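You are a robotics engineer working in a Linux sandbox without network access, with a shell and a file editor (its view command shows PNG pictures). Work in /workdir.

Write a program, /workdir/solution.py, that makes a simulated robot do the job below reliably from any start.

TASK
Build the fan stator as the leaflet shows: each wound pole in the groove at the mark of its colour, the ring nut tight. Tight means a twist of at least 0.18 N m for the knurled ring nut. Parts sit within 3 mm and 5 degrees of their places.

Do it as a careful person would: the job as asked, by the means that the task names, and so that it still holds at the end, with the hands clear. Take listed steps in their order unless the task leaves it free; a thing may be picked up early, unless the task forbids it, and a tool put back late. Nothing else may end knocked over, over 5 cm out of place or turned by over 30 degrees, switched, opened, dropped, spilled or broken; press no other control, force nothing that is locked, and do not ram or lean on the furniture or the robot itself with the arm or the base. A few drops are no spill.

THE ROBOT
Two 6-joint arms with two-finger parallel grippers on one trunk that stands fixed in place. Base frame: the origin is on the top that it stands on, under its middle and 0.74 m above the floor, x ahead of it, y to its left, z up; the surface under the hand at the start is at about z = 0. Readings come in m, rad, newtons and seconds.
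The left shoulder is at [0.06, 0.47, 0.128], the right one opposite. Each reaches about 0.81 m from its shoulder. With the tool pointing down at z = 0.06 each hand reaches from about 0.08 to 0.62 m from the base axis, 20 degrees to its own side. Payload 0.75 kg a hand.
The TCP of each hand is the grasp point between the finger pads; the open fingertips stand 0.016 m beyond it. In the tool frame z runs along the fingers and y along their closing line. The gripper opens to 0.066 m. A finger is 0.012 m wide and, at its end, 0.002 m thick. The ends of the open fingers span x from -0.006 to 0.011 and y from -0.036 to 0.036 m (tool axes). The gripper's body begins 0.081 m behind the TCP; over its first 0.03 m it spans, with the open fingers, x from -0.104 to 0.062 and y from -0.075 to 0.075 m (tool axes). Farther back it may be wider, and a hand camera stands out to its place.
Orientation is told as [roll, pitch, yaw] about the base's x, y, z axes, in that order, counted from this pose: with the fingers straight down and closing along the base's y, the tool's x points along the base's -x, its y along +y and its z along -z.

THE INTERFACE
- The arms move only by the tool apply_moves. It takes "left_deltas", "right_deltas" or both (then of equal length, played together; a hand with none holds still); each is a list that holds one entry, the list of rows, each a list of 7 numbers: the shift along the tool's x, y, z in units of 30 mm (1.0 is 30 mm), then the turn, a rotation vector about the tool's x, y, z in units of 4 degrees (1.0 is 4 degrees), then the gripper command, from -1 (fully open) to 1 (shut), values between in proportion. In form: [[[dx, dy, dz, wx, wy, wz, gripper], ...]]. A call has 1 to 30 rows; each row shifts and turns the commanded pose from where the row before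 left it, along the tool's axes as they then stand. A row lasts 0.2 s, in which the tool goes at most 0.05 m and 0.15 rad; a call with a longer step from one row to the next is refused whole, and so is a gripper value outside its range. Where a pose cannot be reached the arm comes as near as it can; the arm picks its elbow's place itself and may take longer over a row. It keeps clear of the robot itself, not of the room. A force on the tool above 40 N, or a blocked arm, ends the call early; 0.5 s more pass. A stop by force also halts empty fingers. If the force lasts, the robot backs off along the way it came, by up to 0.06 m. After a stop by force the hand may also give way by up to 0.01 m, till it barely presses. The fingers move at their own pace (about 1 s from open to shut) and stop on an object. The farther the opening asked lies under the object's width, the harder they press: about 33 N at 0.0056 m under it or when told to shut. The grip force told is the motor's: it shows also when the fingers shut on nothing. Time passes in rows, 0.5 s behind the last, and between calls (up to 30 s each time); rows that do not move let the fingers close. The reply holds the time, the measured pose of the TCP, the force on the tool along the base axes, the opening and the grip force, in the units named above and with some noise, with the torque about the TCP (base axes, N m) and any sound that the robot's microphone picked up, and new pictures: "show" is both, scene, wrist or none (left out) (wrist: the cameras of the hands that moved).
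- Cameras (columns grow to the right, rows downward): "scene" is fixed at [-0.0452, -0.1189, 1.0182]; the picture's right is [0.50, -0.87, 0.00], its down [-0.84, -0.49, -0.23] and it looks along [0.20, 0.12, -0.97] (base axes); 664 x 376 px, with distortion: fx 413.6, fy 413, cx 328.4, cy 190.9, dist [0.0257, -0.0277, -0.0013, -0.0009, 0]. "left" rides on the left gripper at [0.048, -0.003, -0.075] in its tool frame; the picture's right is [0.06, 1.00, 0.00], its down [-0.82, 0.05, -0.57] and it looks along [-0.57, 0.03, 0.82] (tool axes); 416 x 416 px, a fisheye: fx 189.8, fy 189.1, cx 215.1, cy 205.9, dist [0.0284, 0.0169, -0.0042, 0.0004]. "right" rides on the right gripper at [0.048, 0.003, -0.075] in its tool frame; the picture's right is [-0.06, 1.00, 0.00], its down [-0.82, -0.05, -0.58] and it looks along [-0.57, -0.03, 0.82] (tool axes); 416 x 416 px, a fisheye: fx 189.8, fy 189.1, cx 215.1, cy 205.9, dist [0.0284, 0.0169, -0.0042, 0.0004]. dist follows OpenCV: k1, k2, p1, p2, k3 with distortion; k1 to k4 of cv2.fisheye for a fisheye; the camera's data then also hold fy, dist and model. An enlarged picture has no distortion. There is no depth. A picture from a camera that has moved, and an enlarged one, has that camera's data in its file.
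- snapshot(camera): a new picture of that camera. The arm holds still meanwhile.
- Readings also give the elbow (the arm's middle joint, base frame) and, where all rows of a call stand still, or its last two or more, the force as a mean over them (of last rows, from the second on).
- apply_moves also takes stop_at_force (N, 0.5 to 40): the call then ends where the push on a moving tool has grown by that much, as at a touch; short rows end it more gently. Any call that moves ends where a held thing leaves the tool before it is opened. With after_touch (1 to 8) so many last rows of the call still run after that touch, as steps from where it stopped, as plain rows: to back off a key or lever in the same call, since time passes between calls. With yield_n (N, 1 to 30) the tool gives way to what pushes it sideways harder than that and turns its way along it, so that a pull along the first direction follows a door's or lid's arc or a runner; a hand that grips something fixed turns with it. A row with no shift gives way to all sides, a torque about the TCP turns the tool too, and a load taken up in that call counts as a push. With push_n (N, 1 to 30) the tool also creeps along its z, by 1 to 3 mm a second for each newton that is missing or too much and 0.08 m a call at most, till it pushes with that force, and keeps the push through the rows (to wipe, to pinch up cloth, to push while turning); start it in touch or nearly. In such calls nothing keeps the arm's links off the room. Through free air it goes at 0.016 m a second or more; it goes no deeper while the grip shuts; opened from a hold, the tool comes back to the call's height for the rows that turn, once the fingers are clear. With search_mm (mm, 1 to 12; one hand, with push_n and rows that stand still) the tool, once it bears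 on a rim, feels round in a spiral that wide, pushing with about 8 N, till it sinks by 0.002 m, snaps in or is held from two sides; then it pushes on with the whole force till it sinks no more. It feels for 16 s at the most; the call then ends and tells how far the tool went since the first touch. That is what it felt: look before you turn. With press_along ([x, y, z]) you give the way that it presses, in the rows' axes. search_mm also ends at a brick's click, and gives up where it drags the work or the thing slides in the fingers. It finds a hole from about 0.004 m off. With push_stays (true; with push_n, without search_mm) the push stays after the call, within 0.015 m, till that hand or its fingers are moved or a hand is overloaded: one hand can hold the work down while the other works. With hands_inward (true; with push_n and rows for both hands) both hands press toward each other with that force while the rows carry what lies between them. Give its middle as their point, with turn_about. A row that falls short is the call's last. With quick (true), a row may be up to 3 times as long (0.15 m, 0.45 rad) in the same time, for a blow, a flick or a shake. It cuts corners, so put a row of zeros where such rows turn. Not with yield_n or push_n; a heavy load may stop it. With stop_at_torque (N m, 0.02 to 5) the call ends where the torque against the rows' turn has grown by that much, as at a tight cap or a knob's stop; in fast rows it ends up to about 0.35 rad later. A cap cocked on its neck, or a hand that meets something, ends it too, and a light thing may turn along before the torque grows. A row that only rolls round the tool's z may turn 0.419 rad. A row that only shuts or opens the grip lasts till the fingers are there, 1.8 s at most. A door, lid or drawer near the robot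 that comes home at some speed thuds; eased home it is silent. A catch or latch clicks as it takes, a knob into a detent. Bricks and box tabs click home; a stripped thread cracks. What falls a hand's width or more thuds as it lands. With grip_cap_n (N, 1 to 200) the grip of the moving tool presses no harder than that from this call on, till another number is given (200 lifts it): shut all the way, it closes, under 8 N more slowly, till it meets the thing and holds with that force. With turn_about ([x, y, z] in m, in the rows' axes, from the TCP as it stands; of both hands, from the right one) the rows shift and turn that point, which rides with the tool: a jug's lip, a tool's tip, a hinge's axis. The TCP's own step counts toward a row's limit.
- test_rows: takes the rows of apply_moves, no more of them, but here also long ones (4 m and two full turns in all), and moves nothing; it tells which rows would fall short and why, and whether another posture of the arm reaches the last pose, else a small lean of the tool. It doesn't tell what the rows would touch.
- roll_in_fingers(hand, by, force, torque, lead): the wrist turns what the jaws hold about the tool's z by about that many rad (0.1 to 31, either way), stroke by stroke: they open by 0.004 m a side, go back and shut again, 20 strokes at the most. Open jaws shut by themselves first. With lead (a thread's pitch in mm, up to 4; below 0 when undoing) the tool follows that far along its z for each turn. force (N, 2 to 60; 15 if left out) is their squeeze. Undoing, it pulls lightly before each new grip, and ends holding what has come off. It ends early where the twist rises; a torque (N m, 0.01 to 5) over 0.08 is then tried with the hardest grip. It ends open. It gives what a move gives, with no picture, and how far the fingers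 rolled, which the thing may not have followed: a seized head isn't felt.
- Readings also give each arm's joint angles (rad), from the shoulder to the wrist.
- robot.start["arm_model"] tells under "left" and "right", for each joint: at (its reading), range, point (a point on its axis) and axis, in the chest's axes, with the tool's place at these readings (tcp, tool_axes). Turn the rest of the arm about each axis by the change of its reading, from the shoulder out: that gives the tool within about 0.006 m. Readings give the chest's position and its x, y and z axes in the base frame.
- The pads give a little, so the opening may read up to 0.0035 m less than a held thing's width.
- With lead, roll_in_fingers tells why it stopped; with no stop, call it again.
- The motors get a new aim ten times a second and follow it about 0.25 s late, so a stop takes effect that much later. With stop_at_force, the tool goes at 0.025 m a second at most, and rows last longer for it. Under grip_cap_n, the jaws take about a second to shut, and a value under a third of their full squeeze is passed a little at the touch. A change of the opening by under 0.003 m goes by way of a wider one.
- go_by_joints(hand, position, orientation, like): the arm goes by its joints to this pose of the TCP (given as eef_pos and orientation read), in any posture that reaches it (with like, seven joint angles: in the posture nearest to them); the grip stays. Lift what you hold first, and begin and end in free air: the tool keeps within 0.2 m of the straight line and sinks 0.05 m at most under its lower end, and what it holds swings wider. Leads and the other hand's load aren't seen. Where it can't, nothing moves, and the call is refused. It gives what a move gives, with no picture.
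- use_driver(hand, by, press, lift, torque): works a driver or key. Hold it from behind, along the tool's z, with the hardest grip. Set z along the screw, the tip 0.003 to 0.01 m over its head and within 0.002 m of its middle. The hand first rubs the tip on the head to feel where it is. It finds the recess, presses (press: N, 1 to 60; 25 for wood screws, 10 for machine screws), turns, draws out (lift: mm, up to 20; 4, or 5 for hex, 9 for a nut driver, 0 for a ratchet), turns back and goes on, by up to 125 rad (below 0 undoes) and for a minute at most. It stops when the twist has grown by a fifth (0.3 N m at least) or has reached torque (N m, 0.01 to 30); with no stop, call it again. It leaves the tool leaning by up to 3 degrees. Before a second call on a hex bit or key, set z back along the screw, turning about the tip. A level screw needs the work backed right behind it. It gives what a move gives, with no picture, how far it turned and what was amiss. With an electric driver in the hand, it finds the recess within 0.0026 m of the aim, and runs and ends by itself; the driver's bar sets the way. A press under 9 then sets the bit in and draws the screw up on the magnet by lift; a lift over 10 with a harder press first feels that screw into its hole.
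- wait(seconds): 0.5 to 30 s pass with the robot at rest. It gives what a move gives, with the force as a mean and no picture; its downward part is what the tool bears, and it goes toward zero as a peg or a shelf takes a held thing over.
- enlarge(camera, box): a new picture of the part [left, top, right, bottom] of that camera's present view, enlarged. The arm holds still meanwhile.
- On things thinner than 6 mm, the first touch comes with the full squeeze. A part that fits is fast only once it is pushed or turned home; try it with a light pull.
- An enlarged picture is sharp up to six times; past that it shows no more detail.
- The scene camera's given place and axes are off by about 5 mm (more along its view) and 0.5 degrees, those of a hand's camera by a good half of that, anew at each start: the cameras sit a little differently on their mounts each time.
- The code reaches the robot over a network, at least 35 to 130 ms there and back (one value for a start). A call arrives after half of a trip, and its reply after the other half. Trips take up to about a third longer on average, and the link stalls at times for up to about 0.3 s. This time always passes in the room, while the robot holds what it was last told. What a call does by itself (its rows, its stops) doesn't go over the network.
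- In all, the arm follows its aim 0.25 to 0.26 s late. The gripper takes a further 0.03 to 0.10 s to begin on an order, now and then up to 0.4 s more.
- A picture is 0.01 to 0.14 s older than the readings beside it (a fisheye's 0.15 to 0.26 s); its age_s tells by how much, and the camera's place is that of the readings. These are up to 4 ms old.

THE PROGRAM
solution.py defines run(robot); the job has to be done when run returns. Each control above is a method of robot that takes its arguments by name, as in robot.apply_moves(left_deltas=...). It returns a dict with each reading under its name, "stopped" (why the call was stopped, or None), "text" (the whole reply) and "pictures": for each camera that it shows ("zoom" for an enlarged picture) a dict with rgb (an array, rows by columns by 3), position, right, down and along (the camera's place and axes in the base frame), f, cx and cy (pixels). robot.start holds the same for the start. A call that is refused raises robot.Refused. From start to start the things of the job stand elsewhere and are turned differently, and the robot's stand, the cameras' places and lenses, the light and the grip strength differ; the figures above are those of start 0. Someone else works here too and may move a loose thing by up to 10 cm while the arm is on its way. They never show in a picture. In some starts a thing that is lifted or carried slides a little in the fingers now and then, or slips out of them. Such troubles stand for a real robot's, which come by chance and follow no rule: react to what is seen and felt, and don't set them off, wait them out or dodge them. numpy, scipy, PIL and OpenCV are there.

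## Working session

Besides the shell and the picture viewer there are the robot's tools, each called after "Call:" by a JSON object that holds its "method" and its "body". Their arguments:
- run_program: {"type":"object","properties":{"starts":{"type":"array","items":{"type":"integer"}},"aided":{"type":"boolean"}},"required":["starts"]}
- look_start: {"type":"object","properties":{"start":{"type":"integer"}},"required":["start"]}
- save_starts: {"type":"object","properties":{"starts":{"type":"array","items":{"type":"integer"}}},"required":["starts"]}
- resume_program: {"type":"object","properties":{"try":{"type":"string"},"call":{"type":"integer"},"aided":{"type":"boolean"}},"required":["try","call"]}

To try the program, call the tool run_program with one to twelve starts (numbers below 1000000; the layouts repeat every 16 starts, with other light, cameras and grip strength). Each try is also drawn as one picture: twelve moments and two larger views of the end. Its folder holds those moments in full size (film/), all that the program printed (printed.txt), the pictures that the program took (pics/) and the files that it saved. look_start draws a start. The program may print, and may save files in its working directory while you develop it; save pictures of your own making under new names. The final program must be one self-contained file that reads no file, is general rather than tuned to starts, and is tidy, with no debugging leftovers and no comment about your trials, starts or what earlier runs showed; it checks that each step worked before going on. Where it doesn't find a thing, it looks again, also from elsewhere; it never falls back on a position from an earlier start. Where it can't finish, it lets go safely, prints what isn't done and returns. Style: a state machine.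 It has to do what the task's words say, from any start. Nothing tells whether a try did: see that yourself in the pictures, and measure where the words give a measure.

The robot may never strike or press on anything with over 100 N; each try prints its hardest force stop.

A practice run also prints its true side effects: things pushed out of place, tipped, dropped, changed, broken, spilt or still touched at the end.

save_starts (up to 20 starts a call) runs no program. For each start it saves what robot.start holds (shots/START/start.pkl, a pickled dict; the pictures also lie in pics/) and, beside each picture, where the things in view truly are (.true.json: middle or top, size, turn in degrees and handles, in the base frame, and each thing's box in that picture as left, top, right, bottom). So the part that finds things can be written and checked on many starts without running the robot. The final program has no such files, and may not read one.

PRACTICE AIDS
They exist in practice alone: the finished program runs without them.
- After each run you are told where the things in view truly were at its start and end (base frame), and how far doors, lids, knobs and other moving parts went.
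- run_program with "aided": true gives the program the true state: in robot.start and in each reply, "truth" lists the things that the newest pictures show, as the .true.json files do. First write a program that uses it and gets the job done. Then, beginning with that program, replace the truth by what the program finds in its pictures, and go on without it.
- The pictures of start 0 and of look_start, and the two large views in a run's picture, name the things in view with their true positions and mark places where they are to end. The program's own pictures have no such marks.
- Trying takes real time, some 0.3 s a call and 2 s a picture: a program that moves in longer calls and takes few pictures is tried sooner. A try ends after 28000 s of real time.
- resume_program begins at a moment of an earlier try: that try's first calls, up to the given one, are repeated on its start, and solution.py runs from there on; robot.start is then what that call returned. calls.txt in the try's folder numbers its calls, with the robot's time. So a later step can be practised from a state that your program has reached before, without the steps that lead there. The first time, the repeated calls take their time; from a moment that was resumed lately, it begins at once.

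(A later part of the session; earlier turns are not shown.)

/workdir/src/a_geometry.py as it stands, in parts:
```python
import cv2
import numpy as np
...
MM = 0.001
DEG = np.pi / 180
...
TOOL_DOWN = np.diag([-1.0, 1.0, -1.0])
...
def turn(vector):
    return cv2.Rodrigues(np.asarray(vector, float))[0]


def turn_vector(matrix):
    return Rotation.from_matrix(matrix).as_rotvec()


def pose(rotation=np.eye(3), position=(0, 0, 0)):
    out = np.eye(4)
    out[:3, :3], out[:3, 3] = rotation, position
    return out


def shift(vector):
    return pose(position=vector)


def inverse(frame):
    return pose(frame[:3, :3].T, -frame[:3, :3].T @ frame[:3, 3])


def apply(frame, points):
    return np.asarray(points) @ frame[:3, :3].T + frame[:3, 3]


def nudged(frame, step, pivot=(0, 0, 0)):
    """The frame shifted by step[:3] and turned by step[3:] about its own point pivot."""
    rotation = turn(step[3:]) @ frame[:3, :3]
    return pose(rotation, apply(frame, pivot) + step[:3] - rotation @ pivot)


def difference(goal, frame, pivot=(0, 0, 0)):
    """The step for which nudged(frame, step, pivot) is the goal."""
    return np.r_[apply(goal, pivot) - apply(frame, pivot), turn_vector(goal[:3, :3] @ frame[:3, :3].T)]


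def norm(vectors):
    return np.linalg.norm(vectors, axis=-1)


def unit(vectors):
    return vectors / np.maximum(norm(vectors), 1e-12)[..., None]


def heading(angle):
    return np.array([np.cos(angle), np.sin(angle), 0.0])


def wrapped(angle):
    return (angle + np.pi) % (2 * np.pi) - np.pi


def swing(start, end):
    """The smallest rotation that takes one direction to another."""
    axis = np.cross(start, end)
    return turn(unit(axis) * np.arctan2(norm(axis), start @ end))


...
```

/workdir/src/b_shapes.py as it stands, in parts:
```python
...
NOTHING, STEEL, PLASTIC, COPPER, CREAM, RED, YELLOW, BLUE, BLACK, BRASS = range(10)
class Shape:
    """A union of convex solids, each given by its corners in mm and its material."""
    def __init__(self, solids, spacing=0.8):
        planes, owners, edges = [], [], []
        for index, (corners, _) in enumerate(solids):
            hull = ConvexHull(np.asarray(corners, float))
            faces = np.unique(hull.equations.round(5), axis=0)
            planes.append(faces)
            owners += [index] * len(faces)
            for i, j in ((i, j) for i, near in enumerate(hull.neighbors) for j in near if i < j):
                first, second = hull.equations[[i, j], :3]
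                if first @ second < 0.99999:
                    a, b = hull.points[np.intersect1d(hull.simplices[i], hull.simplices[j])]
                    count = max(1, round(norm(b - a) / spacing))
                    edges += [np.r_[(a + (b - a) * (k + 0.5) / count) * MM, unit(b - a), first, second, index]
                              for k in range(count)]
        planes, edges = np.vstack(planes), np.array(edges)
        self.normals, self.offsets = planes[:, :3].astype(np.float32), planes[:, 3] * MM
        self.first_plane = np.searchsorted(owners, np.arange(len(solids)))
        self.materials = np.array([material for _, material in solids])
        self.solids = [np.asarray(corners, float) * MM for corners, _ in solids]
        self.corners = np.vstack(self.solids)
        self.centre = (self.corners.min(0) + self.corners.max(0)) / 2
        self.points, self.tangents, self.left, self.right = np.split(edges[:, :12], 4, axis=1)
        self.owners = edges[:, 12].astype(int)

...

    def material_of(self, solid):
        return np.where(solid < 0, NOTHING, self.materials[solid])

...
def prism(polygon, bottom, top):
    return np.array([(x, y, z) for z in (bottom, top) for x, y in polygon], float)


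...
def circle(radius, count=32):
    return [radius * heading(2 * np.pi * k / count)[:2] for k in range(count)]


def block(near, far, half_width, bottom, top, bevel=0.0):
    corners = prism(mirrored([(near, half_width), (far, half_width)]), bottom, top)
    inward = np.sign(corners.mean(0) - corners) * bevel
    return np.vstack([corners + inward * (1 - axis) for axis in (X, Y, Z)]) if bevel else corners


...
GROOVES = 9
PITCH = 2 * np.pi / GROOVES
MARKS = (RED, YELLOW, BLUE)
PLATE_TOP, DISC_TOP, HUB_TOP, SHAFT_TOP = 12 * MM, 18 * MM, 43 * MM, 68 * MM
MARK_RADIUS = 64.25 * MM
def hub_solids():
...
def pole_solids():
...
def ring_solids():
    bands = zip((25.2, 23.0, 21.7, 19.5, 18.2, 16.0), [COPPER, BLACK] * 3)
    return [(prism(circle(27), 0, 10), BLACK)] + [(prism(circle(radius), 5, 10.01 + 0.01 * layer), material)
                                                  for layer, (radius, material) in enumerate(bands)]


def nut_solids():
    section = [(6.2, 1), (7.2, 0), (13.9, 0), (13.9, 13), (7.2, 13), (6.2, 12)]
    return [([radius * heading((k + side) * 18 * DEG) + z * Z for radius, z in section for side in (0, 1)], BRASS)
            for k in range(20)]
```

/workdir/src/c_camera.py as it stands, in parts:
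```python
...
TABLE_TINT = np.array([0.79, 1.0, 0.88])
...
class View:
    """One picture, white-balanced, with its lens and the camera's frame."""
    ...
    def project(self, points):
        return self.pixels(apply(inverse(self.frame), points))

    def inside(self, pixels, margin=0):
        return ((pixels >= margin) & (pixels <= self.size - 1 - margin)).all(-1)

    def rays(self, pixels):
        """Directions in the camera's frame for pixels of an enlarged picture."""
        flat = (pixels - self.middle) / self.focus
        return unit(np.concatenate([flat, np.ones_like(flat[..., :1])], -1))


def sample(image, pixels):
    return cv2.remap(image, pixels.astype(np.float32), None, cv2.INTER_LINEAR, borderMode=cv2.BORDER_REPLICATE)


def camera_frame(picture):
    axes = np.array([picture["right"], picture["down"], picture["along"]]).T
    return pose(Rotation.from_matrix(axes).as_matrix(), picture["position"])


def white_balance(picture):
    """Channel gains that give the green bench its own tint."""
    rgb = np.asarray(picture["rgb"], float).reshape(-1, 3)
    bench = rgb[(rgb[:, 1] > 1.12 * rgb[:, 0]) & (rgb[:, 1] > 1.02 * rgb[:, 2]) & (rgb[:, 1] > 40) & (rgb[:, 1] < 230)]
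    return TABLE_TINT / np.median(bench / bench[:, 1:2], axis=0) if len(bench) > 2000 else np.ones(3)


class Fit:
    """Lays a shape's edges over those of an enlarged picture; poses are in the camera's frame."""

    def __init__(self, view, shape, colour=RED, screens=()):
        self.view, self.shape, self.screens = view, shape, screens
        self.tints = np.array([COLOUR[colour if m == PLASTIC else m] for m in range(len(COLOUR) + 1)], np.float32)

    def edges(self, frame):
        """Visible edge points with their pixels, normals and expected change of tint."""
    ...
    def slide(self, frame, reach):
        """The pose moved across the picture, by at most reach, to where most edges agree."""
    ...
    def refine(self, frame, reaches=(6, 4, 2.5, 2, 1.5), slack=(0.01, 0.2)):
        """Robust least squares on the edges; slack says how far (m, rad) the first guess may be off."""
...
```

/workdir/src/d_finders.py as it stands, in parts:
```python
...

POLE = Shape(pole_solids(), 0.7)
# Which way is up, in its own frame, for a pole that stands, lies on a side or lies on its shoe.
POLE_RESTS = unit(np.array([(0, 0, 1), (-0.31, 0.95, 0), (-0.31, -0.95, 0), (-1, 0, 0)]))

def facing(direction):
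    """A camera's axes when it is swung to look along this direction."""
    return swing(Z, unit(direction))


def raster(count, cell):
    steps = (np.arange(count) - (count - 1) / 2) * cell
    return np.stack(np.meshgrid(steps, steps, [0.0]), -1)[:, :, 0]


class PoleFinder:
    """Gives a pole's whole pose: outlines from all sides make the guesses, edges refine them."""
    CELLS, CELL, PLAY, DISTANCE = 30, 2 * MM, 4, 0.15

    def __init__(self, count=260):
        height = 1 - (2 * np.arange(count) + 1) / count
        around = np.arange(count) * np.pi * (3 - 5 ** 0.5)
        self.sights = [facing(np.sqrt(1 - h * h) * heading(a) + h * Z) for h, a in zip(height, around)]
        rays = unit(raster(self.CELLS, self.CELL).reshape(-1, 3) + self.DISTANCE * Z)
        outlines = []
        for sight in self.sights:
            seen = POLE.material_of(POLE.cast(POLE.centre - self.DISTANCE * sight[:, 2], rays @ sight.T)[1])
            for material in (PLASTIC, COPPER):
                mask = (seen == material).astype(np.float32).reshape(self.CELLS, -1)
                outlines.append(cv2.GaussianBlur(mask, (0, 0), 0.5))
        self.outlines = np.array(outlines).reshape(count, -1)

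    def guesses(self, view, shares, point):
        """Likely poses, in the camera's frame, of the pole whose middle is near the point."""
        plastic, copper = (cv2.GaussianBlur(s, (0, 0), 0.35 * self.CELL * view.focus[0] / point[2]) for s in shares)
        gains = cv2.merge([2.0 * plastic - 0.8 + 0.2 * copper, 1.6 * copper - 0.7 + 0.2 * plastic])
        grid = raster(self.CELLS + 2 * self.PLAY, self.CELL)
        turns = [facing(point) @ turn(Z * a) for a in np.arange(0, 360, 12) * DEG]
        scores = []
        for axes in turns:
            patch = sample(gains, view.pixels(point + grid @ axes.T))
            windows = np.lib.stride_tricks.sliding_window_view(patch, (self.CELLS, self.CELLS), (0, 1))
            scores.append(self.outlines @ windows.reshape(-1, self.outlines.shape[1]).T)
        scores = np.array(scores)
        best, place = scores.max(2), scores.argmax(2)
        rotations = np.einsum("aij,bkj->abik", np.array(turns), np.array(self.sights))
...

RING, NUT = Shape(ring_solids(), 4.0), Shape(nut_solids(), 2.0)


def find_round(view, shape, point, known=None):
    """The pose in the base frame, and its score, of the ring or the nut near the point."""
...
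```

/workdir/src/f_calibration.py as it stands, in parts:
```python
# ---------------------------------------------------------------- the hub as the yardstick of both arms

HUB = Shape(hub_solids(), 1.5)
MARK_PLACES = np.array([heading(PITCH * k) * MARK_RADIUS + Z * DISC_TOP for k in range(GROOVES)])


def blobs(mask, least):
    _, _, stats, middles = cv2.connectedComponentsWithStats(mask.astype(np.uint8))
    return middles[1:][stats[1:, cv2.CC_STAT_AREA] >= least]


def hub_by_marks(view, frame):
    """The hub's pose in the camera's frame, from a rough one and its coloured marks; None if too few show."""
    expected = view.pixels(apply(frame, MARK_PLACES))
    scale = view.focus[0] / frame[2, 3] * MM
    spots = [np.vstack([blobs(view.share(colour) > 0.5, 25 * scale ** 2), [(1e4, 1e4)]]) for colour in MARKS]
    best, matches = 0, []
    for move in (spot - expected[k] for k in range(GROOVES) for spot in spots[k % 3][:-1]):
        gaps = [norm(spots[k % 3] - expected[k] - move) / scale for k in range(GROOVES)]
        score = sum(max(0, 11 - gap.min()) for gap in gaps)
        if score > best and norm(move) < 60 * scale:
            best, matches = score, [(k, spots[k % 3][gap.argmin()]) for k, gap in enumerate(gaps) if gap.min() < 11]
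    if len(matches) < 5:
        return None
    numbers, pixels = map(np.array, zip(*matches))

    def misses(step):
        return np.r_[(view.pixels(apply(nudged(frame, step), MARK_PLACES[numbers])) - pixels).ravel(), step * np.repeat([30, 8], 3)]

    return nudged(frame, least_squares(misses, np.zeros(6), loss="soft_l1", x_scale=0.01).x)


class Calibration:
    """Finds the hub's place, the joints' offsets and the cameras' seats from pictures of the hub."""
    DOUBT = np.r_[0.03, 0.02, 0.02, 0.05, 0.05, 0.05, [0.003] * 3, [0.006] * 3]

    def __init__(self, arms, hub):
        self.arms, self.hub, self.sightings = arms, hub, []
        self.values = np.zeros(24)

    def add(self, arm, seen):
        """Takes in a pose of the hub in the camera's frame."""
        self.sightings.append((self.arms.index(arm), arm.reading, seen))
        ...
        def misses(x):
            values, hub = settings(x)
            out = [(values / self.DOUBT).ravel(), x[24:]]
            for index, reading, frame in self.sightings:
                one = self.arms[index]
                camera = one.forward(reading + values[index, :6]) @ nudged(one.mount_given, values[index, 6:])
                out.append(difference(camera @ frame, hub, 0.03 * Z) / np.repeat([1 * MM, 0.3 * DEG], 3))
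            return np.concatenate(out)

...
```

View /tmp/m.png

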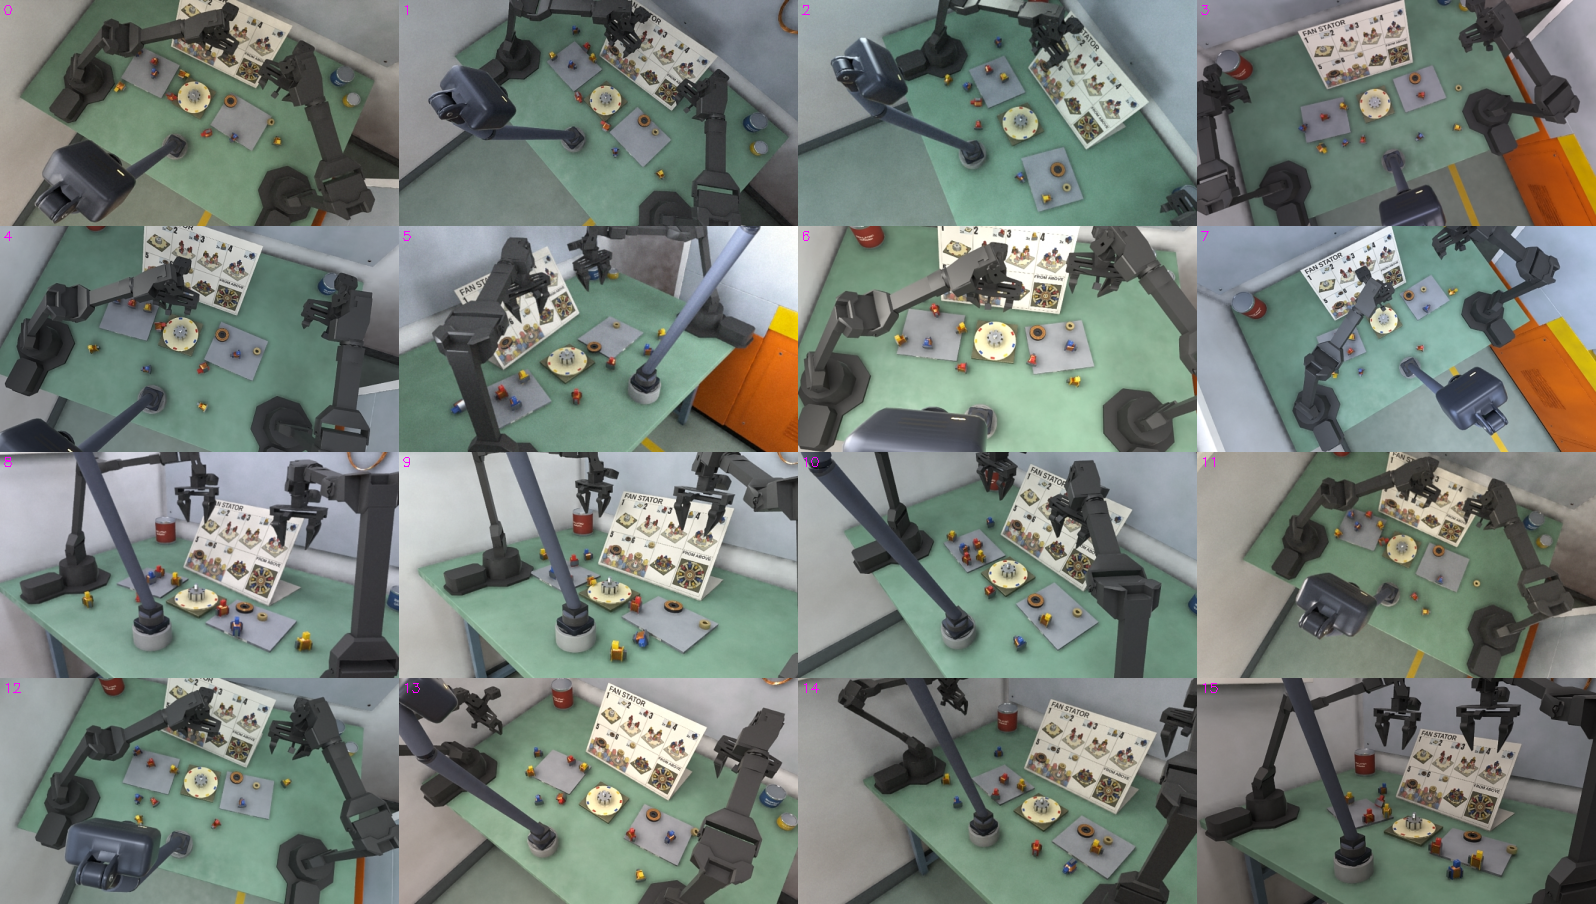

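```bash
cd /workdir; python3 - <<'E'
import re
# ---- shapes
s=open('src/b_shapes.py').read()
s=s.replace('''        self.centre = (self.corners.min(0) + self.corners.max(0)) / 2
''','''        self.centre = (self.corners.min(0) + self.corners.max(0)) / 2
        self.radius = norm(self.corners - self.centre).max()
''')
s=s.replace('''    def material_of(self, solid):''','''    def gap(self, points):
        """How far points lie outside the shape at least; below zero inside it."""
        gaps = norm(points - self.centre) - self.radius
        near = gaps < 25 * MM
        if near.any():
            heights = points[near].astype(np.float32) @ self.normals.T + self.offsets.astype(np.float32)
            gaps[near] = np.maximum.reduceat(heights, self.first_plane, axis=1).min(1)
        return gaps

    def material_of(self, solid):''')
s+='''

def finger_solids(opening):
    """Both fingers, in a frame between their tips."""
    corners = np.array([(-5.1, 0, 0), (5.1, 0.3, 0), (-5.1, 1.5, 0), (5.1, 1.5, 0), (-20.7, 4.5, -46), (20.7, 4.5, -46),
                        (-16.1, 15.4, -46), (16.1, 15.4, -46)]) + Y * opening / 2 / MM
    return [(corners * (1, side, 1), BLACK) for side in (1, -1)]


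def slab(near, far, half_width, bottom, top):
    return Shape([(block(near, far, half_width, bottom, top), NOTHING)], 1e4)


HUB, POLE = Shape(hub_solids(), 1.5), Shape(pole_solids(), 0.7)
RING, NUT = Shape(ring_solids(), 4.0), Shape(nut_solids(), 2.0)
# A part goes by its telling colour.
SHAPES = {RED: POLE, YELLOW: POLE, BLUE: POLE, COPPER: RING, BRASS: NUT}
NAMES = {RED: "red pole", YELLOW: "yellow pole", BLUE: "blue pole", COPPER: "connection ring", BRASS: "ring nut"}
LEAFLET_STEPS = [RED] * 3 + [YELLOW] * 3 + [BLUE] * 3 + [COPPER, BRASS]
'''
open('src/b_shapes.py','w').write(s)
s=open('src/d_finders.py').read()
s=s.replace('POLE = Shape(pole_solids(), 0.7)\n','').replace('RING, NUT = Shape(ring_solids(), 4.0), Shape(nut_solids(), 2.0)\n\n\n','')
s+='''

MARK_PLACES = np.array([heading(PITCH * k) * MARK_RADIUS + Z * DISC_TOP for k in range(GROOVES)])


def blobs(mask, least):
    _, _, stats, middles = cv2.connectedComponentsWithStats(mask.astype(np.uint8))
    return middles[1:][stats[1:, cv2.CC_STAT_AREA] >= least]


def guess_hub(view, around):
    """The rough pose in the base frame at which a ring of coloured marks shows best."""
    cell = 2 * MM
    grid = raster(300, cell) + (around[0], around[1], DISC_TOP)
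    pixels = view.project(grid)
    visible = view.inside(pixels) & (apply(inverse(view.frame), grid)[..., 2] > 0)
    shares = [sample(view.share(colour), pixels) * np.float32(visible) for colour in MARKS]
    spots = [cv2.blur(cv2.dilate(s, np.ones((5, 5))), (3, 3)) - 2 * cv2.blur(s, (17, 17)) for s in shares]
    found = []
    for yaw in np.arange(0, 120, 4) * DEG:
        steps = np.round(MARK_PLACES @ turn(Z * yaw).T / cell).astype(int)
        score = sum(np.roll(spots[k % 3], (-y, -x), (0, 1)) for k, (x, y, _) in enumerate(steps))
        found.append((score.max(), yaw, *grid.reshape(-1, 3)[score.argmax(), :2]))
    _, yaw, x, y = max(found)
    return pose(turn(Z * yaw), (x, y, 0))


'''
c=open('src/f_calibration.py').read()
s+=c[c.index('def hub_by_marks'):c.index('\n\nclass Calibration')]
open('src/d_finders.py','w').write(s)
open('src/f_calibration.py','w').write('# ---------------------------------------------------------------- the hub as the yardstick of both arms\n\n'+c[c.index('class Calibration'):].replace('one.forward(reading','one.tcp(reading'))
s=open('src/c_camera.py').read()
a=s.index('def white_balance'); b=s.index('class Fit')
s=s[:a]+'''def facing(direction):
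    """A camera's axes when it is swung to look along this direction."""
    return swing(Z, unit(direction))


class Eye:
    """A camera of the robot; its colours are balanced on the green bench."""

    def __init__(self, robot, name):
        self.robot, self.name = robot, name
        self.gains, self.bench_pixels = np.ones(3), 2000
        self.place = camera_frame(robot.start["pictures"][name])
        self.balance(robot.start["pictures"][name])
        self.lens = View(robot.start["pictures"][name], self.gains, self.place)

    @property
    def camera(self):
        return self.place

    def balance(self, picture):
        rgb = np.asarray(picture["rgb"], float).reshape(-1, 3)
        red, green, blue = rgb.T
        bench = rgb[(green > 1.12 * red) & (green > 1.02 * blue) & (green > 40) & (green < 230)]
        if len(bench) > self.bench_pixels:
            self.gains, self.bench_pixels = TABLE_TINT / np.median(bench / bench[:, 1:2], axis=0), len(bench)

    def screens(self):
        """Shapes, with their poses in the camera's frame, that always stand in this camera's way."""
        return []

    def snapshot(self):
        picture = self.robot.snapshot(camera=self.name)["pictures"][self.name]
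        self.balance(picture)
        return View(picture, self.gains, self.camera)

    def close_up(self, point, radius):
        """An enlarged picture of the ball round the point, or None where the camera can't see it."""
        middle = apply(inverse(self.camera), point)
        if middle[2] < 0.55 * norm(middle) or not self.lens.inside(self.lens.pixels(middle)):
            return None
        rim = self.lens.pixels(middle + radius * np.array([X, Y, -X, -Y]) @ facing(middle).T)
        half = int(np.clip(np.ptp(rim, axis=0).max() / 2, 35, 150))
        left, top = np.clip((rim.min(0) + rim.max(0)) / 2, half, self.lens.size - half).astype(int) - half
        box = [int(left), int(top), int(left + 2 * half), int(top + 2 * half)]
        return View(self.robot.enlarge(camera=self.name, box=box)["pictures"]["zoom"], self.gains, self.camera)


'''+s[b:]
s=s.replace('''    def rays(self, pixels):
        """Directions in the camera's frame for pixels of an enlarged picture."""
        flat = (pixels - self.middle) / self.focus
        return unit(np.concatenate([flat, np.ones_like(flat[..., :1])], -1))
''','''    def ray(self, pixel):
        """The direction, in the base frame, in which a pixel looks."""
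        flat = np.zeros(2)
        for _ in range(12):
            angle = norm(flat)
            direction = np.r_[unit(flat) * np.sin(angle), np.cos(angle)]
            flat = flat + 0.7 * (pixel - self.pixels(direction)) / self.focus
        return self.frame[:3, :3] @ direction
''')
open('src/c_camera.py','w').write(s)
s=open('src/d_finders.py').read()
s=s.replace('''def facing(direction):
    """A camera's axes when it is swung to look along this direction."""
    return swing(Z, unit(direction))


''','')
open('src/d_finders.py','w').write(s)
E
cat > src/e_arm.py <<'E'
# ---------------------------------------------------------------- one arm: geometry, motion and camera

UPPER_ARM, FOREARM, HAND = np.array([0.0595, 0.0, 0.3]), 0.3, 0.1997
JOINTS = [0, 1, 3, 4, 5, 6]
WIDEST = 66 * MM
# By how many rad weight (for each metre of reach) and friction keep each joint off its command.
SAG, FRICTION = np.array([0, 0.042, 0.022, 0, 0, 0]), np.array([0.003, 0.016, 0.009, 0.003, 0.005, 0.003])


class Halted(Exception):
    """An arm could not go where it was sent."""


def spin(axis, angles):
    cross = np.cross(np.eye(3), axis)
    angles = np.asarray(angles)[..., None, None]
    return np.eye(3) + np.sin(angles) * cross + (1 - np.cos(angles)) * (cross @ cross)


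class Arm(Eye):
    """Joint angles here are the readings plus measured offsets; the tool's frame lies between the fingertips."""

    def __init__(self, robot, side):
        super().__init__(robot, side)
        model = robot.start["arm_model"][side]
        self.outward = 1 if side == "left" else -1
        self.shoulder = np.add(model["point"][1], robot.start["chest position"])
        self.signs = np.where([1, 0, 0, 1, 0, 1], -self.outward, 1.0)
        self.limits = np.array(model["range"])[JOINTS].T + [[0.12], [-0.12]]
        self.limits[0, [2, 4]] = 0.45, 0.2
        self.offsets, self.bias, self.tips = np.zeros(6), np.zeros(6), 16 * MM * Z
        self.opening_asked, self.load = WIDEST, None
        self.read(robot.start)
        self.command = self.reading.copy()
        self.mount = self.mount_given = inverse(self.tcp(self.joints)) @ self.place

    def links(self, joints):
        """Axes of upper arm and forearm, and the TCP's frame, for one or many postures."""
        q = np.moveaxis(np.asarray(joints) * self.signs, -1, 0)
        upper = spin(Z, q[0]) @ spin(Y, q[1])
        fore = upper @ spin(Y, q[2])
        tcp = np.zeros(q.shape[1:] + (4, 4))
        tcp[..., :3, :3], tcp[..., 3, 3] = fore @ spin(Z, q[3]) @ spin(Y, q[4]) @ spin(Z, q[5]), 1
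        tcp[..., :3, 3] = self.shoulder + upper @ UPPER_ARM + fore[..., 2] * FOREARM + tcp[..., :3, 2] * HAND
        return upper, fore, tcp

    def tcp(self, joints):
        return self.links(joints)[2]

    def forward(self, joints):
        return self.tcp(joints) @ shift(self.tips)

    def solve_tcp(self, tcp):
        """Joint angles, elbow up, for one or many frames of the TCP; not a number where out of reach."""
        x, y, z = np.moveaxis(tcp[..., :3, 3] - tcp[..., :3, 2] * HAND - self.shoulder, -1, 0)
        length, crook = norm(UPPER_ARM), np.arctan2(UPPER_ARM[0], UPPER_ARM[2])
        cosine = (x * x + y * y + z * z - length ** 2 - FOREARM ** 2) / (2 * length * FOREARM)
        bend = np.arccos(np.where(np.abs(cosine) < 1, cosine, np.nan))
        waist = np.arctan2(y, x)
        lean = np.arctan2(np.hypot(x, y), z) - np.arctan2(FOREARM * np.sin(bend), length + FOREARM * np.cos(bend))
        wrist = spin(Y, -lean - bend) @ spin(Z, -waist) @ tcp[..., :3, :3]
        return self.signs * np.stack([waist, lean - crook, bend + crook, np.arctan2(wrist[..., 1, 2], wrist[..., 0, 2]),
                                      np.arccos(np.clip(wrist[..., 2, 2], -1, 1)),
                                      np.arctan2(wrist[..., 2, 1], -wrist[..., 2, 0])], -1)

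    def solve(self, tool):
        return self.solve_tcp(tool @ shift(-self.tips))

    def allows(self, joints, spare=0.0):
        return ((joints > self.limits[0] + spare) & (joints < self.limits[1] - spare)).all(-1)

    @property
    def joints(self):
        return self.reading + self.offsets

    @property
    def tool(self):
        return self.forward(self.joints)

    @property
    def camera(self):
        return self.tcp(self.joints) @ self.mount

    def screens(self):
        return [(Shape(finger_solids(self.opening + 0.5 * MM), 1e4), inverse(self.camera) @ self.tool)]

    def read(self, reply):
        side = self.name
        rotation = Rotation.from_euler("xyz", reply[side + "_orientation"]).as_matrix() @ TOOL_DOWN
        told = np.array(reply[side + "_joint angles"])[JOINTS]
        finer = wrapped(self.solve_tcp(pose(rotation, reply[side + "_eef_pos"])) - told)
        self.reading = told + finer if np.abs(finer).max() < 0.02 else told
        self.opening, self.torque = reply[side + "_opening"], np.array(reply[side + "_wrist_torque"])

    def play(self, rows, **options):
        """Plays rows of six numbers; returns why the arm stopped early, or None."""
        grip = np.clip(1 - 2 * self.opening_asked / WIDEST, -1, 1)
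        rows = np.c_[rows, np.full(len(rows), grip)].round(9).tolist()
        reply = self.robot.apply_moves(**{self.name + "_deltas": [rows]}, **options)
        self.read(reply)
        return reply["stopped"]

    def send(self, commands):
        """Goes through commanded joint angles, with rows put in wherever a step is longer than a row may be."""
        ends = np.vstack([self.command, commands])
        frames = self.tcp(ends)
        steps = np.array([difference(b, a) for a, b in zip(frames, frames[1:])])
        counts = np.maximum(norm(steps[:, :3]) / 0.046, norm(steps[:, 3:]) / 0.14).astype(int) + 1
        ends = np.vstack([ends[:1]] + [np.linspace(a, b, n + 1)[1:] for a, b, n in zip(ends, ends[1:], counts)])
        frames = self.tcp(ends)
        steps = [inverse(a) @ b for a, b in zip(frames, frames[1:])]
        rows = [np.r_[s[:3, 3] / 0.03, turn_vector(s[:3, :3]) / (4 * DEG)] for s in steps]
        for first in range(0, len(rows), 30):
            stopped = self.play(rows[first:first + 30])
            self.command = ends[1:][first:first + 30][-1]
            if stopped or np.abs(self.reading - self.command).max() > 0.15:
                self.synchronise()
                raise Halted(stopped or "the arm fell short")

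    def synchronise(self):
        """Stays in place and makes the commanded pose known exactly."""
        self.command = self.reading - self.lag(self.joints, 0)
        tcp = self.tcp(self.command)
        with contextlib.suppress(self.robot.Refused):
            self.read(self.robot.go_by_joints(
                hand=self.name, position=tcp[:3, 3].tolist(), like=np.insert(self.command, 2, 0).tolist(),
                orientation=Rotation.from_matrix(tcp[:3, :3] @ TOOL_DOWN).as_euler("xyz").tolist()))

    def timed(self, path, stride):
        """Rows along a path of postures, at most stride (m) each, that start and end gently."""
        fine = np.vstack([np.linspace(a, b, 12, endpoint=False) for a, b in zip(path, path[1:])] + [path[-1]])
        frames = self.tcp(fine)
        turns = np.arccos(np.clip((np.einsum("nij,nij->n", frames[1:, :3, :3], frames[:-1, :3, :3]) - 1) / 2, -1, 1))
        cost = np.max([norm(np.diff(frames[:, :3, 3], axis=0)) / stride, turns / min(0.135, 5 * stride),
                       np.abs(np.diff(fine, axis=0)).max(1) / 0.16], axis=0)
        done = np.r_[0, np.cumsum(cost + 1e-9)]
        count = int(done[-1]) + 2
        speeds = np.minimum(np.minimum(np.arange(count), np.arange(count)[::-1]) + 0.5, 1)
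        marks = np.cumsum(speeds) / speeds.sum() * done[-1]
        return np.stack([np.interp(marks, done, column) for column in fine.T], -1)

    def lag(self, joints, directions):
        """By how much weight and friction leave each joint off its command after a move in these directions."""
        reach = norm((self.tcp(joints)[:3, 3] - self.shoulder)[:2])
        return SAG * (reach + 0.05) - FRICTION * directions + self.bias

    def follow(self, path, stride=0.045, free=True):
        """Goes through the postures with commands that lead each joint by its friction; learns in free air."""
        wanted = self.timed(np.vstack([self.joints, path]), stride)
        lag, anchor, directions = self.reading - self.command, self.joints, np.zeros(6)
        commands = []
        for joints in wanted:
            moving = np.abs(joints - anchor) > 0.002
            directions = np.where(moving, np.sign(joints - anchor), directions)
            anchor = np.where(moving, joints, anchor)
            commands.append(joints - self.offsets - np.where(directions, self.lag(joints, directions), lag))
        self.send(commands)
        if free:
            self.bias += np.where(directions, 0.3 * np.clip(self.joints - wanted[-1], -0.01, 0.01), 0)

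    def glide(self, goal, stride=0.012, free=True):
        """Takes the tool along the straight line to a frame."""
        start = self.tool
        step = difference(goal, start)
        shares = np.linspace(0, 1, int(norm(step[:3]) / 0.01 + norm(step[3:]) / 0.1) + 2)[1:]
        path = self.solve(np.array([nudged(start, step * share) for share in shares]))
        if not self.allows(path, -0.1).all():
            raise Halted("out of reach")
        self.follow(path, stride, free)

    def land(self, goal, tolerance=1.5 * MM):
        """Comes to a nearby frame with a small run-up of every joint, so that friction acts alike each time."""
        joints, directions = self.solve(goal), np.array([1, 1, -1, 1, 1, 1])
        if not self.allows(joints, -0.1):
            raise Halted("out of reach")
        for _ in range(3):
            if norm(self.tool[:3, 3] - goal[:3, 3]) < tolerance and np.abs(self.joints - joints).max() < 0.03:
                return
            final = joints - self.offsets - self.lag(joints, directions)
            self.send([final - directions * (2 * FRICTION + 0.01) * share for share in (1, 1, 0.6, 0.35, 0.2, 0.1, 0.05, 0)])
            self.bias += 0.7 * np.clip(self.joints - joints, -0.015, 0.015)

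    def grip(self, opening, **options):
        self.opening_asked = opening
        self.play([np.zeros(6)], **options)

    def press(self, force, rows=6, **options):
        """Pushes straight down with this force."""
        self.play([np.zeros(6)] * rows, push_n=force, press_along=(-self.tool[2, :3]).tolist(), **options)

    def roll(self, angle, stride, **options):
        """Turns the last joint alone, clockwise as seen from behind; returns why it stopped early, or None."""
        count = int(abs(angle) / stride) + 1
        stopped = self.play([np.r_[np.zeros(5), angle / count / (4 * DEG)]] * count, **options)
        self.command = self.command + np.r_[np.zeros(5), angle * self.signs[5]]
        if stopped:
            self.synchronise()
        return stopped

    def find_fingertips(self):
        """Measures where the open fingertips are; returns whether they showed clearly."""
        view = self.close_up(self.tool[:3, 3], 45 * MM)
        fit = Fit(view, Shape(finger_solids(self.opening), 0.5))
        frame = fit.refine(fit.slide(inverse(self.camera) @ self.tool, 6 * MM), (12, 8, 6, 4, 3, 2), (0.01, 0.003))
        tips = (self.mount @ frame)[:3, 3]
        if fit.quality < 0.4 or norm(tips - self.tips) > 10 * MM:
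            return False
        self.tips = tips
        return True
E
sed -i 's/^import cv2$/import contextlib\nimport itertools\n\nimport cv2/' src/a_geometry.py
cat > src/g_bench.py <<'E'
# ---------------------------------------------------------------- what is on the bench, and what a hand may not touch

BOARD_TOP = 8 * MM
BOARD, PLATE = slab(-100, 100, 85, -20, 8), slab(-70, 70, 70, -20, 12)
# The leaflet's frame lies in the middle of its foot; it leans back along x.
LEAFLET = Shape([([(x, y, z) for x, z in ((-2, 0), (195, 0), (108, 268), (125, 268)) for y in (-212, 212)], NOTHING)], 1e4)
MAST = Shape([(np.vstack([prism(circle(42, 12), -20, 60), prism(circle(35, 12), 499, 500) - 70 * X]), NOTHING)], 1e4)
PEDESTAL = Shape([(prism(circle(112, 8), -20, 22), NOTHING), (prism(circle(62, 12), 0, 150), NOTHING)], 1e4)
# The wall, its window sill and the tins at the back, in a frame at the middle of the bench.
ROOM = Shape([(block(-900, 900, 100, 0, 1500) + 750 * Y, NOTHING), (block(-900, 150, 100, 433, 467) + 680 * Y, NOTHING),
              (block(320, 900, 900, 0, 130), NOTHING)], 1e4)


def box_points(xs, ys, zs, spacing):
    """Points on the faces of a box, all in mm."""
    axes = [np.linspace(a, b, int((b - a) / spacing) + 2) for a, b in (xs, ys, zs)]
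    points = np.array(list(itertools.product(*axes)))
    return points[((points == points.min(0)) | (points == points.max(0))).any(1)]


def finger_points():
    """Points round one finger, from its tip upward, in mm."""
    sections = np.array([(0, 5, 0, 1.5), (46, 23, 2, 20), (64, 31, 2, 22), (97, 23, 2, 23)], float)
    points = []
    for up in (0, 3, 7, 12, 18, 25, 33, 43, 54, 66, 80):
        half, inner, outer = (np.interp(up, sections[:, 0], column) for column in sections.T[1:])
        points += [(x, y, -up) for x in np.linspace(-half, half, 3 + int(half / 6)) for y in (inner, outer)]
    return np.array(points)


FINGER_POINTS = finger_points() * MM
BODY_POINTS = np.vstack([box_points((-27, 25), (-77, 77), (-121, -95), 20), box_points((33, 62), (-13, 13), (-106, -88), 16),
                         box_points((-124, -48), (-36, 36), (-164, -114), 27),
                         box_points((-48, 48), (-48, 48), (-246, -156), 50)]) * MM
ELBOW_POINTS = box_points((-20, 80), (-52, 52), (200, 322), 65) * MM


def hand_points(opening):
    """Points on a hand, in the tool's frame, and the room that each is to keep."""
    finger = FINGER_POINTS + Y * opening / 2
    points = np.vstack([finger, finger * (1, -1, 1), BODY_POINTS])
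    return points, np.minimum(1.5 * MM - 0.06 * points[:, 2], 8 * MM)


def rod_gap(points, start, end, radius):
    along = end - start
    share = np.clip(((points - start) * along).sum(-1) / (along * along).sum(-1), 0, 1)
    return norm(points - start - share[..., None] * along) - radius


class Part:
    """A pole, the ring or the nut, and where it was last seen."""

    def __init__(self, kind, frame):
        self.kind, self.shape, self.frame = kind, SHAPES[kind], frame
        self.seat = None

    @property
    def middle(self):
        return apply(self.frame, self.shape.centre)


class Bench:
    """The robot's map of the bench."""
    CELL = 4 * MM
    GRID = raster(330, CELL) + (0.25, 0, 4 * MM)

    def __init__(self, arms, hub):
        self.arms, self.hub, self.parts, self.boards = arms, hub, [], []
        self.middle = hub[:3, 3].copy()
        self.leaflet, self.plate = shift(self.middle + 0.15 * X), np.eye(4)
        self.green, self.pale, self.olive = np.zeros((3,) + self.GRID.shape[:2], np.float32)

    def paint(self, view):
        """Notes from a wide picture where the bench is green, where a board or paper lies, and where the hub's plate."""
        sight = self.GRID - view.frame[:3, 3]
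        pixels = view.project(self.GRID)
        weight = np.float32((norm(sight) < 0.55) * view.inside(pixels, 12) * (unit(sight)[..., 2] / norm(sight)) ** 2)
        (warm, yellow), light = cv2.split(sample(view.chroma, pixels)), sample(view.rgb[..., 1], pixels)
        green = (warm < -0.04) & (np.abs(yellow - 0.045) < 0.05) & (light > 35)
        grey = ~green & (np.abs(warm) < 0.04) & (light > 0.6 * np.median(light[green & (weight > 0)]))
        self.green += weight * green
        self.pale += weight * (grey & (np.abs(yellow) < 0.04))
        self.olive += weight * (~green & (np.abs(warm) < 0.04) & (np.abs(yellow - 0.07) < 0.04))

    def rectangle(self, inside, outside, size, yaws, allowed):
        """The pose, and its score, at which a rectangle's rim best parts two kinds of cells."""
        local = raster(2 * int(norm(size) / 2 / self.CELL) + 11, self.CELL)
        found = []
        for yaw in yaws:
            beyond = (np.abs(local @ turn(Z * yaw))[..., :2] - np.array(size) / 2).max(-1)
            score = 0
            for cells, side in ((inside, -1), (outside, 1)):
                rim = np.clip(side * beyond / self.CELL + 0.5, 0, 1) * (np.abs(beyond) < 18 * MM)
                score = score + cv2.filter2D(cells, -1, np.float32(rim / rim.sum() / 2), borderType=cv2.BORDER_CONSTANT)
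            score = np.where(allowed, score, -1)
            found.append((score.max(), yaw, *self.GRID.reshape(-1, 3)[score.argmax(), :2]))
        score, yaw, x, y = max(found)
        return pose(turn(Z * yaw), (x, y, 0)), score

    def outline_fixtures(self):
        """Places the leaflet, the hub's plate and the boards; returns whether the leaflet was found."""
        seen = np.maximum(self.green + self.pale + self.olive, 1e-3)
        green, pale = (2 * self.green / seen - 1) * (seen > 1e-3), self.pale / seen - self.green / seen
        offset = self.GRID - self.hub[:3, 3]
        ahead = (offset[..., 0] > 0.15) & (norm(offset) < 0.4)
        strip, score = self.rectangle(-green, green, (0.12, 0.42), np.arange(-24, 25, 1.5) * DEG, ahead)
        if score > 0.45:
            self.leaflet = strip @ shift(-0.06 * X)
        plate = self.rectangle(-green, green, (0.14, 0.14), np.arange(0, 90, 3) * DEG, norm(offset) < 7 * MM)[0]
        self.plate = pose(self.hub[:3, :3].T @ plate[:3, :3])
        behind = apply(inverse(self.leaflet), self.GRID)
        pale[(behind[..., 0] > 0) & (np.abs(behind[..., 1]) < 0.21 + behind[..., 0])] = 0
        self.boards = []
        for _ in range(2):
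            board, fit = self.rectangle(pale, -pale, (0.2, 0.17), np.arange(0, 180, 2) * DEG, norm(offset) < 0.45)
            if fit > 0.45:
                self.boards.append(board)
                pale[norm(self.GRID - board[:3, 3]) < 0.13] = 0
        return score > 0.45

    def flats(self):
        return [(PLATE, self.hub @ self.plate)] + [(BOARD, board) for board in self.boards]

    def obstacles(self, but=None):
        """Shapes with their poses, other than the flat things that parts lie on."""
        return ([(HUB, self.hub), (LEAFLET, self.leaflet), (ROOM, shift(self.middle)), (MAST, np.eye(4))]
                + [(PEDESTAL, shift(arm.shoulder * (1, 1, 0))) for arm in self.arms]
                + [(part.shape, part.frame) for part in self.parts if part is not but])

    def floor_gap(self, points):
        return np.min([points[..., 2]] + [shape.gap(apply(inverse(frame), points)) for shape, frame in self.flats()], 0)

    def gap(self, points, but=None):
        return np.min([shape.gap(apply(inverse(frame), points)) for shape, frame in self.obstacles(but)], 0)

    def clearance(self, arm, joints, opening, but=None, load=None, floor=0.0):
        """For each posture, the room to spare round the arm and the load's points; the floor counts as raised by floor."""
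        upper, fore, tcp = arm.links(joints)
        tool = tcp @ shift(arm.tips)
        local, room = hand_points(opening)
        if load is not None:
            local, room = np.vstack([local, load]), np.r_[room, np.full(len(load), 3 * MM)]
        hand = local @ tool[:, :3, :3].swapaxes(1, 2) + tool[:, None, :3, 3]
        elbow = arm.shoulder + (upper @ UPPER_ARM)[:, None]
        own = np.minimum(rod_gap(hand, elbow, elbow + 0.19 * fore[:, None, :, 2], 0.022),
                         rod_gap(hand, arm.shoulder, elbow, 0.045))
        bracket = arm.shoulder + ELBOW_POINTS @ upper.swapaxes(1, 2)
        forearm = elbow + np.linspace(0.06, 0.26, 5)[:, None] * fore[:, None, :, 2]
        points = np.concatenate([hand, bracket, forearm], 1)
        room = np.r_[room, np.full(len(ELBOW_POINTS), 8 * MM), np.full(5, 0.022)]
        gaps = [self.gap(points, but), self.floor_gap(points - floor * Z)]
        for other in self.arms:
            if other is not arm:
                axes, _, end = other.links(other.joints)
                chain = other.shoulder, other.shoulder + axes @ UPPER_ARM, *apply(end, [-HAND * Z, -0.05 * Z])
                gaps += [rod_gap(points, a, b, radius) for a, b, radius in zip(chain, chain[1:], (0.07, 0.06, 0.13))]
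        return np.minimum((np.min(gaps, 0) - room).min(1), own.min(1))

    def route(self, arm, goal):
        """Postures that take the arm and its load clear of everything to the goal, or None."""
        part = arm.load and arm.load.part
        load = arm.load and apply(arm.load.frame, part.shape.corners[::4])
        opening = max(arm.opening, arm.opening_asked)

        def spare(joints):
            return self.clearance(arm, joints, opening, part, load, floor=0.045)

        def passable(a, b):
            joints = np.linspace(a, b, int(np.abs(b - a) @ (14, 14, 12, 7, 7, 4)) + 3)
            need = np.minimum(0.012, np.minimum(*(end - 2 * MM + 0.06 * np.abs(joints - q).max(1) for q, end in ends)))
            return all((spare(joints[k::3]) > need[k::3]).all() for k in (1, 2, 0))

        start = arm.joints
        ends = list(zip((start, goal), spare(np.array([start, goal]))))
        if passable(start, goal):
            return [goal]
        chance = np.random.default_rng(0)
        upward = np.array([0, -0.6, -0.4, 0, 0.5, 0])
        reached = [[start], [goal]]
        for size in np.linspace(0.1, 0.9, 60):
            via = start + (goal - start) * chance.uniform(-0.1, 1.1, 6) + size * (upward + chance.normal(0, 0.5, 6))
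            if not arm.allows(via) or spare(via[None])[0] < 0.012:
                continue
            for side in (0, 1):
                if passable(reached[side][0], via):
                    for far in reached[1 - side][:5]:
                        if passable(via, far):
                            way = [far, via, goal] if side else [via, far, goal]
                            return [q for q in way[:2] if q is not start and q is not goal] + [goal]
                    reached[side].append(via)
        return None
E
```

```text
(no output)
```

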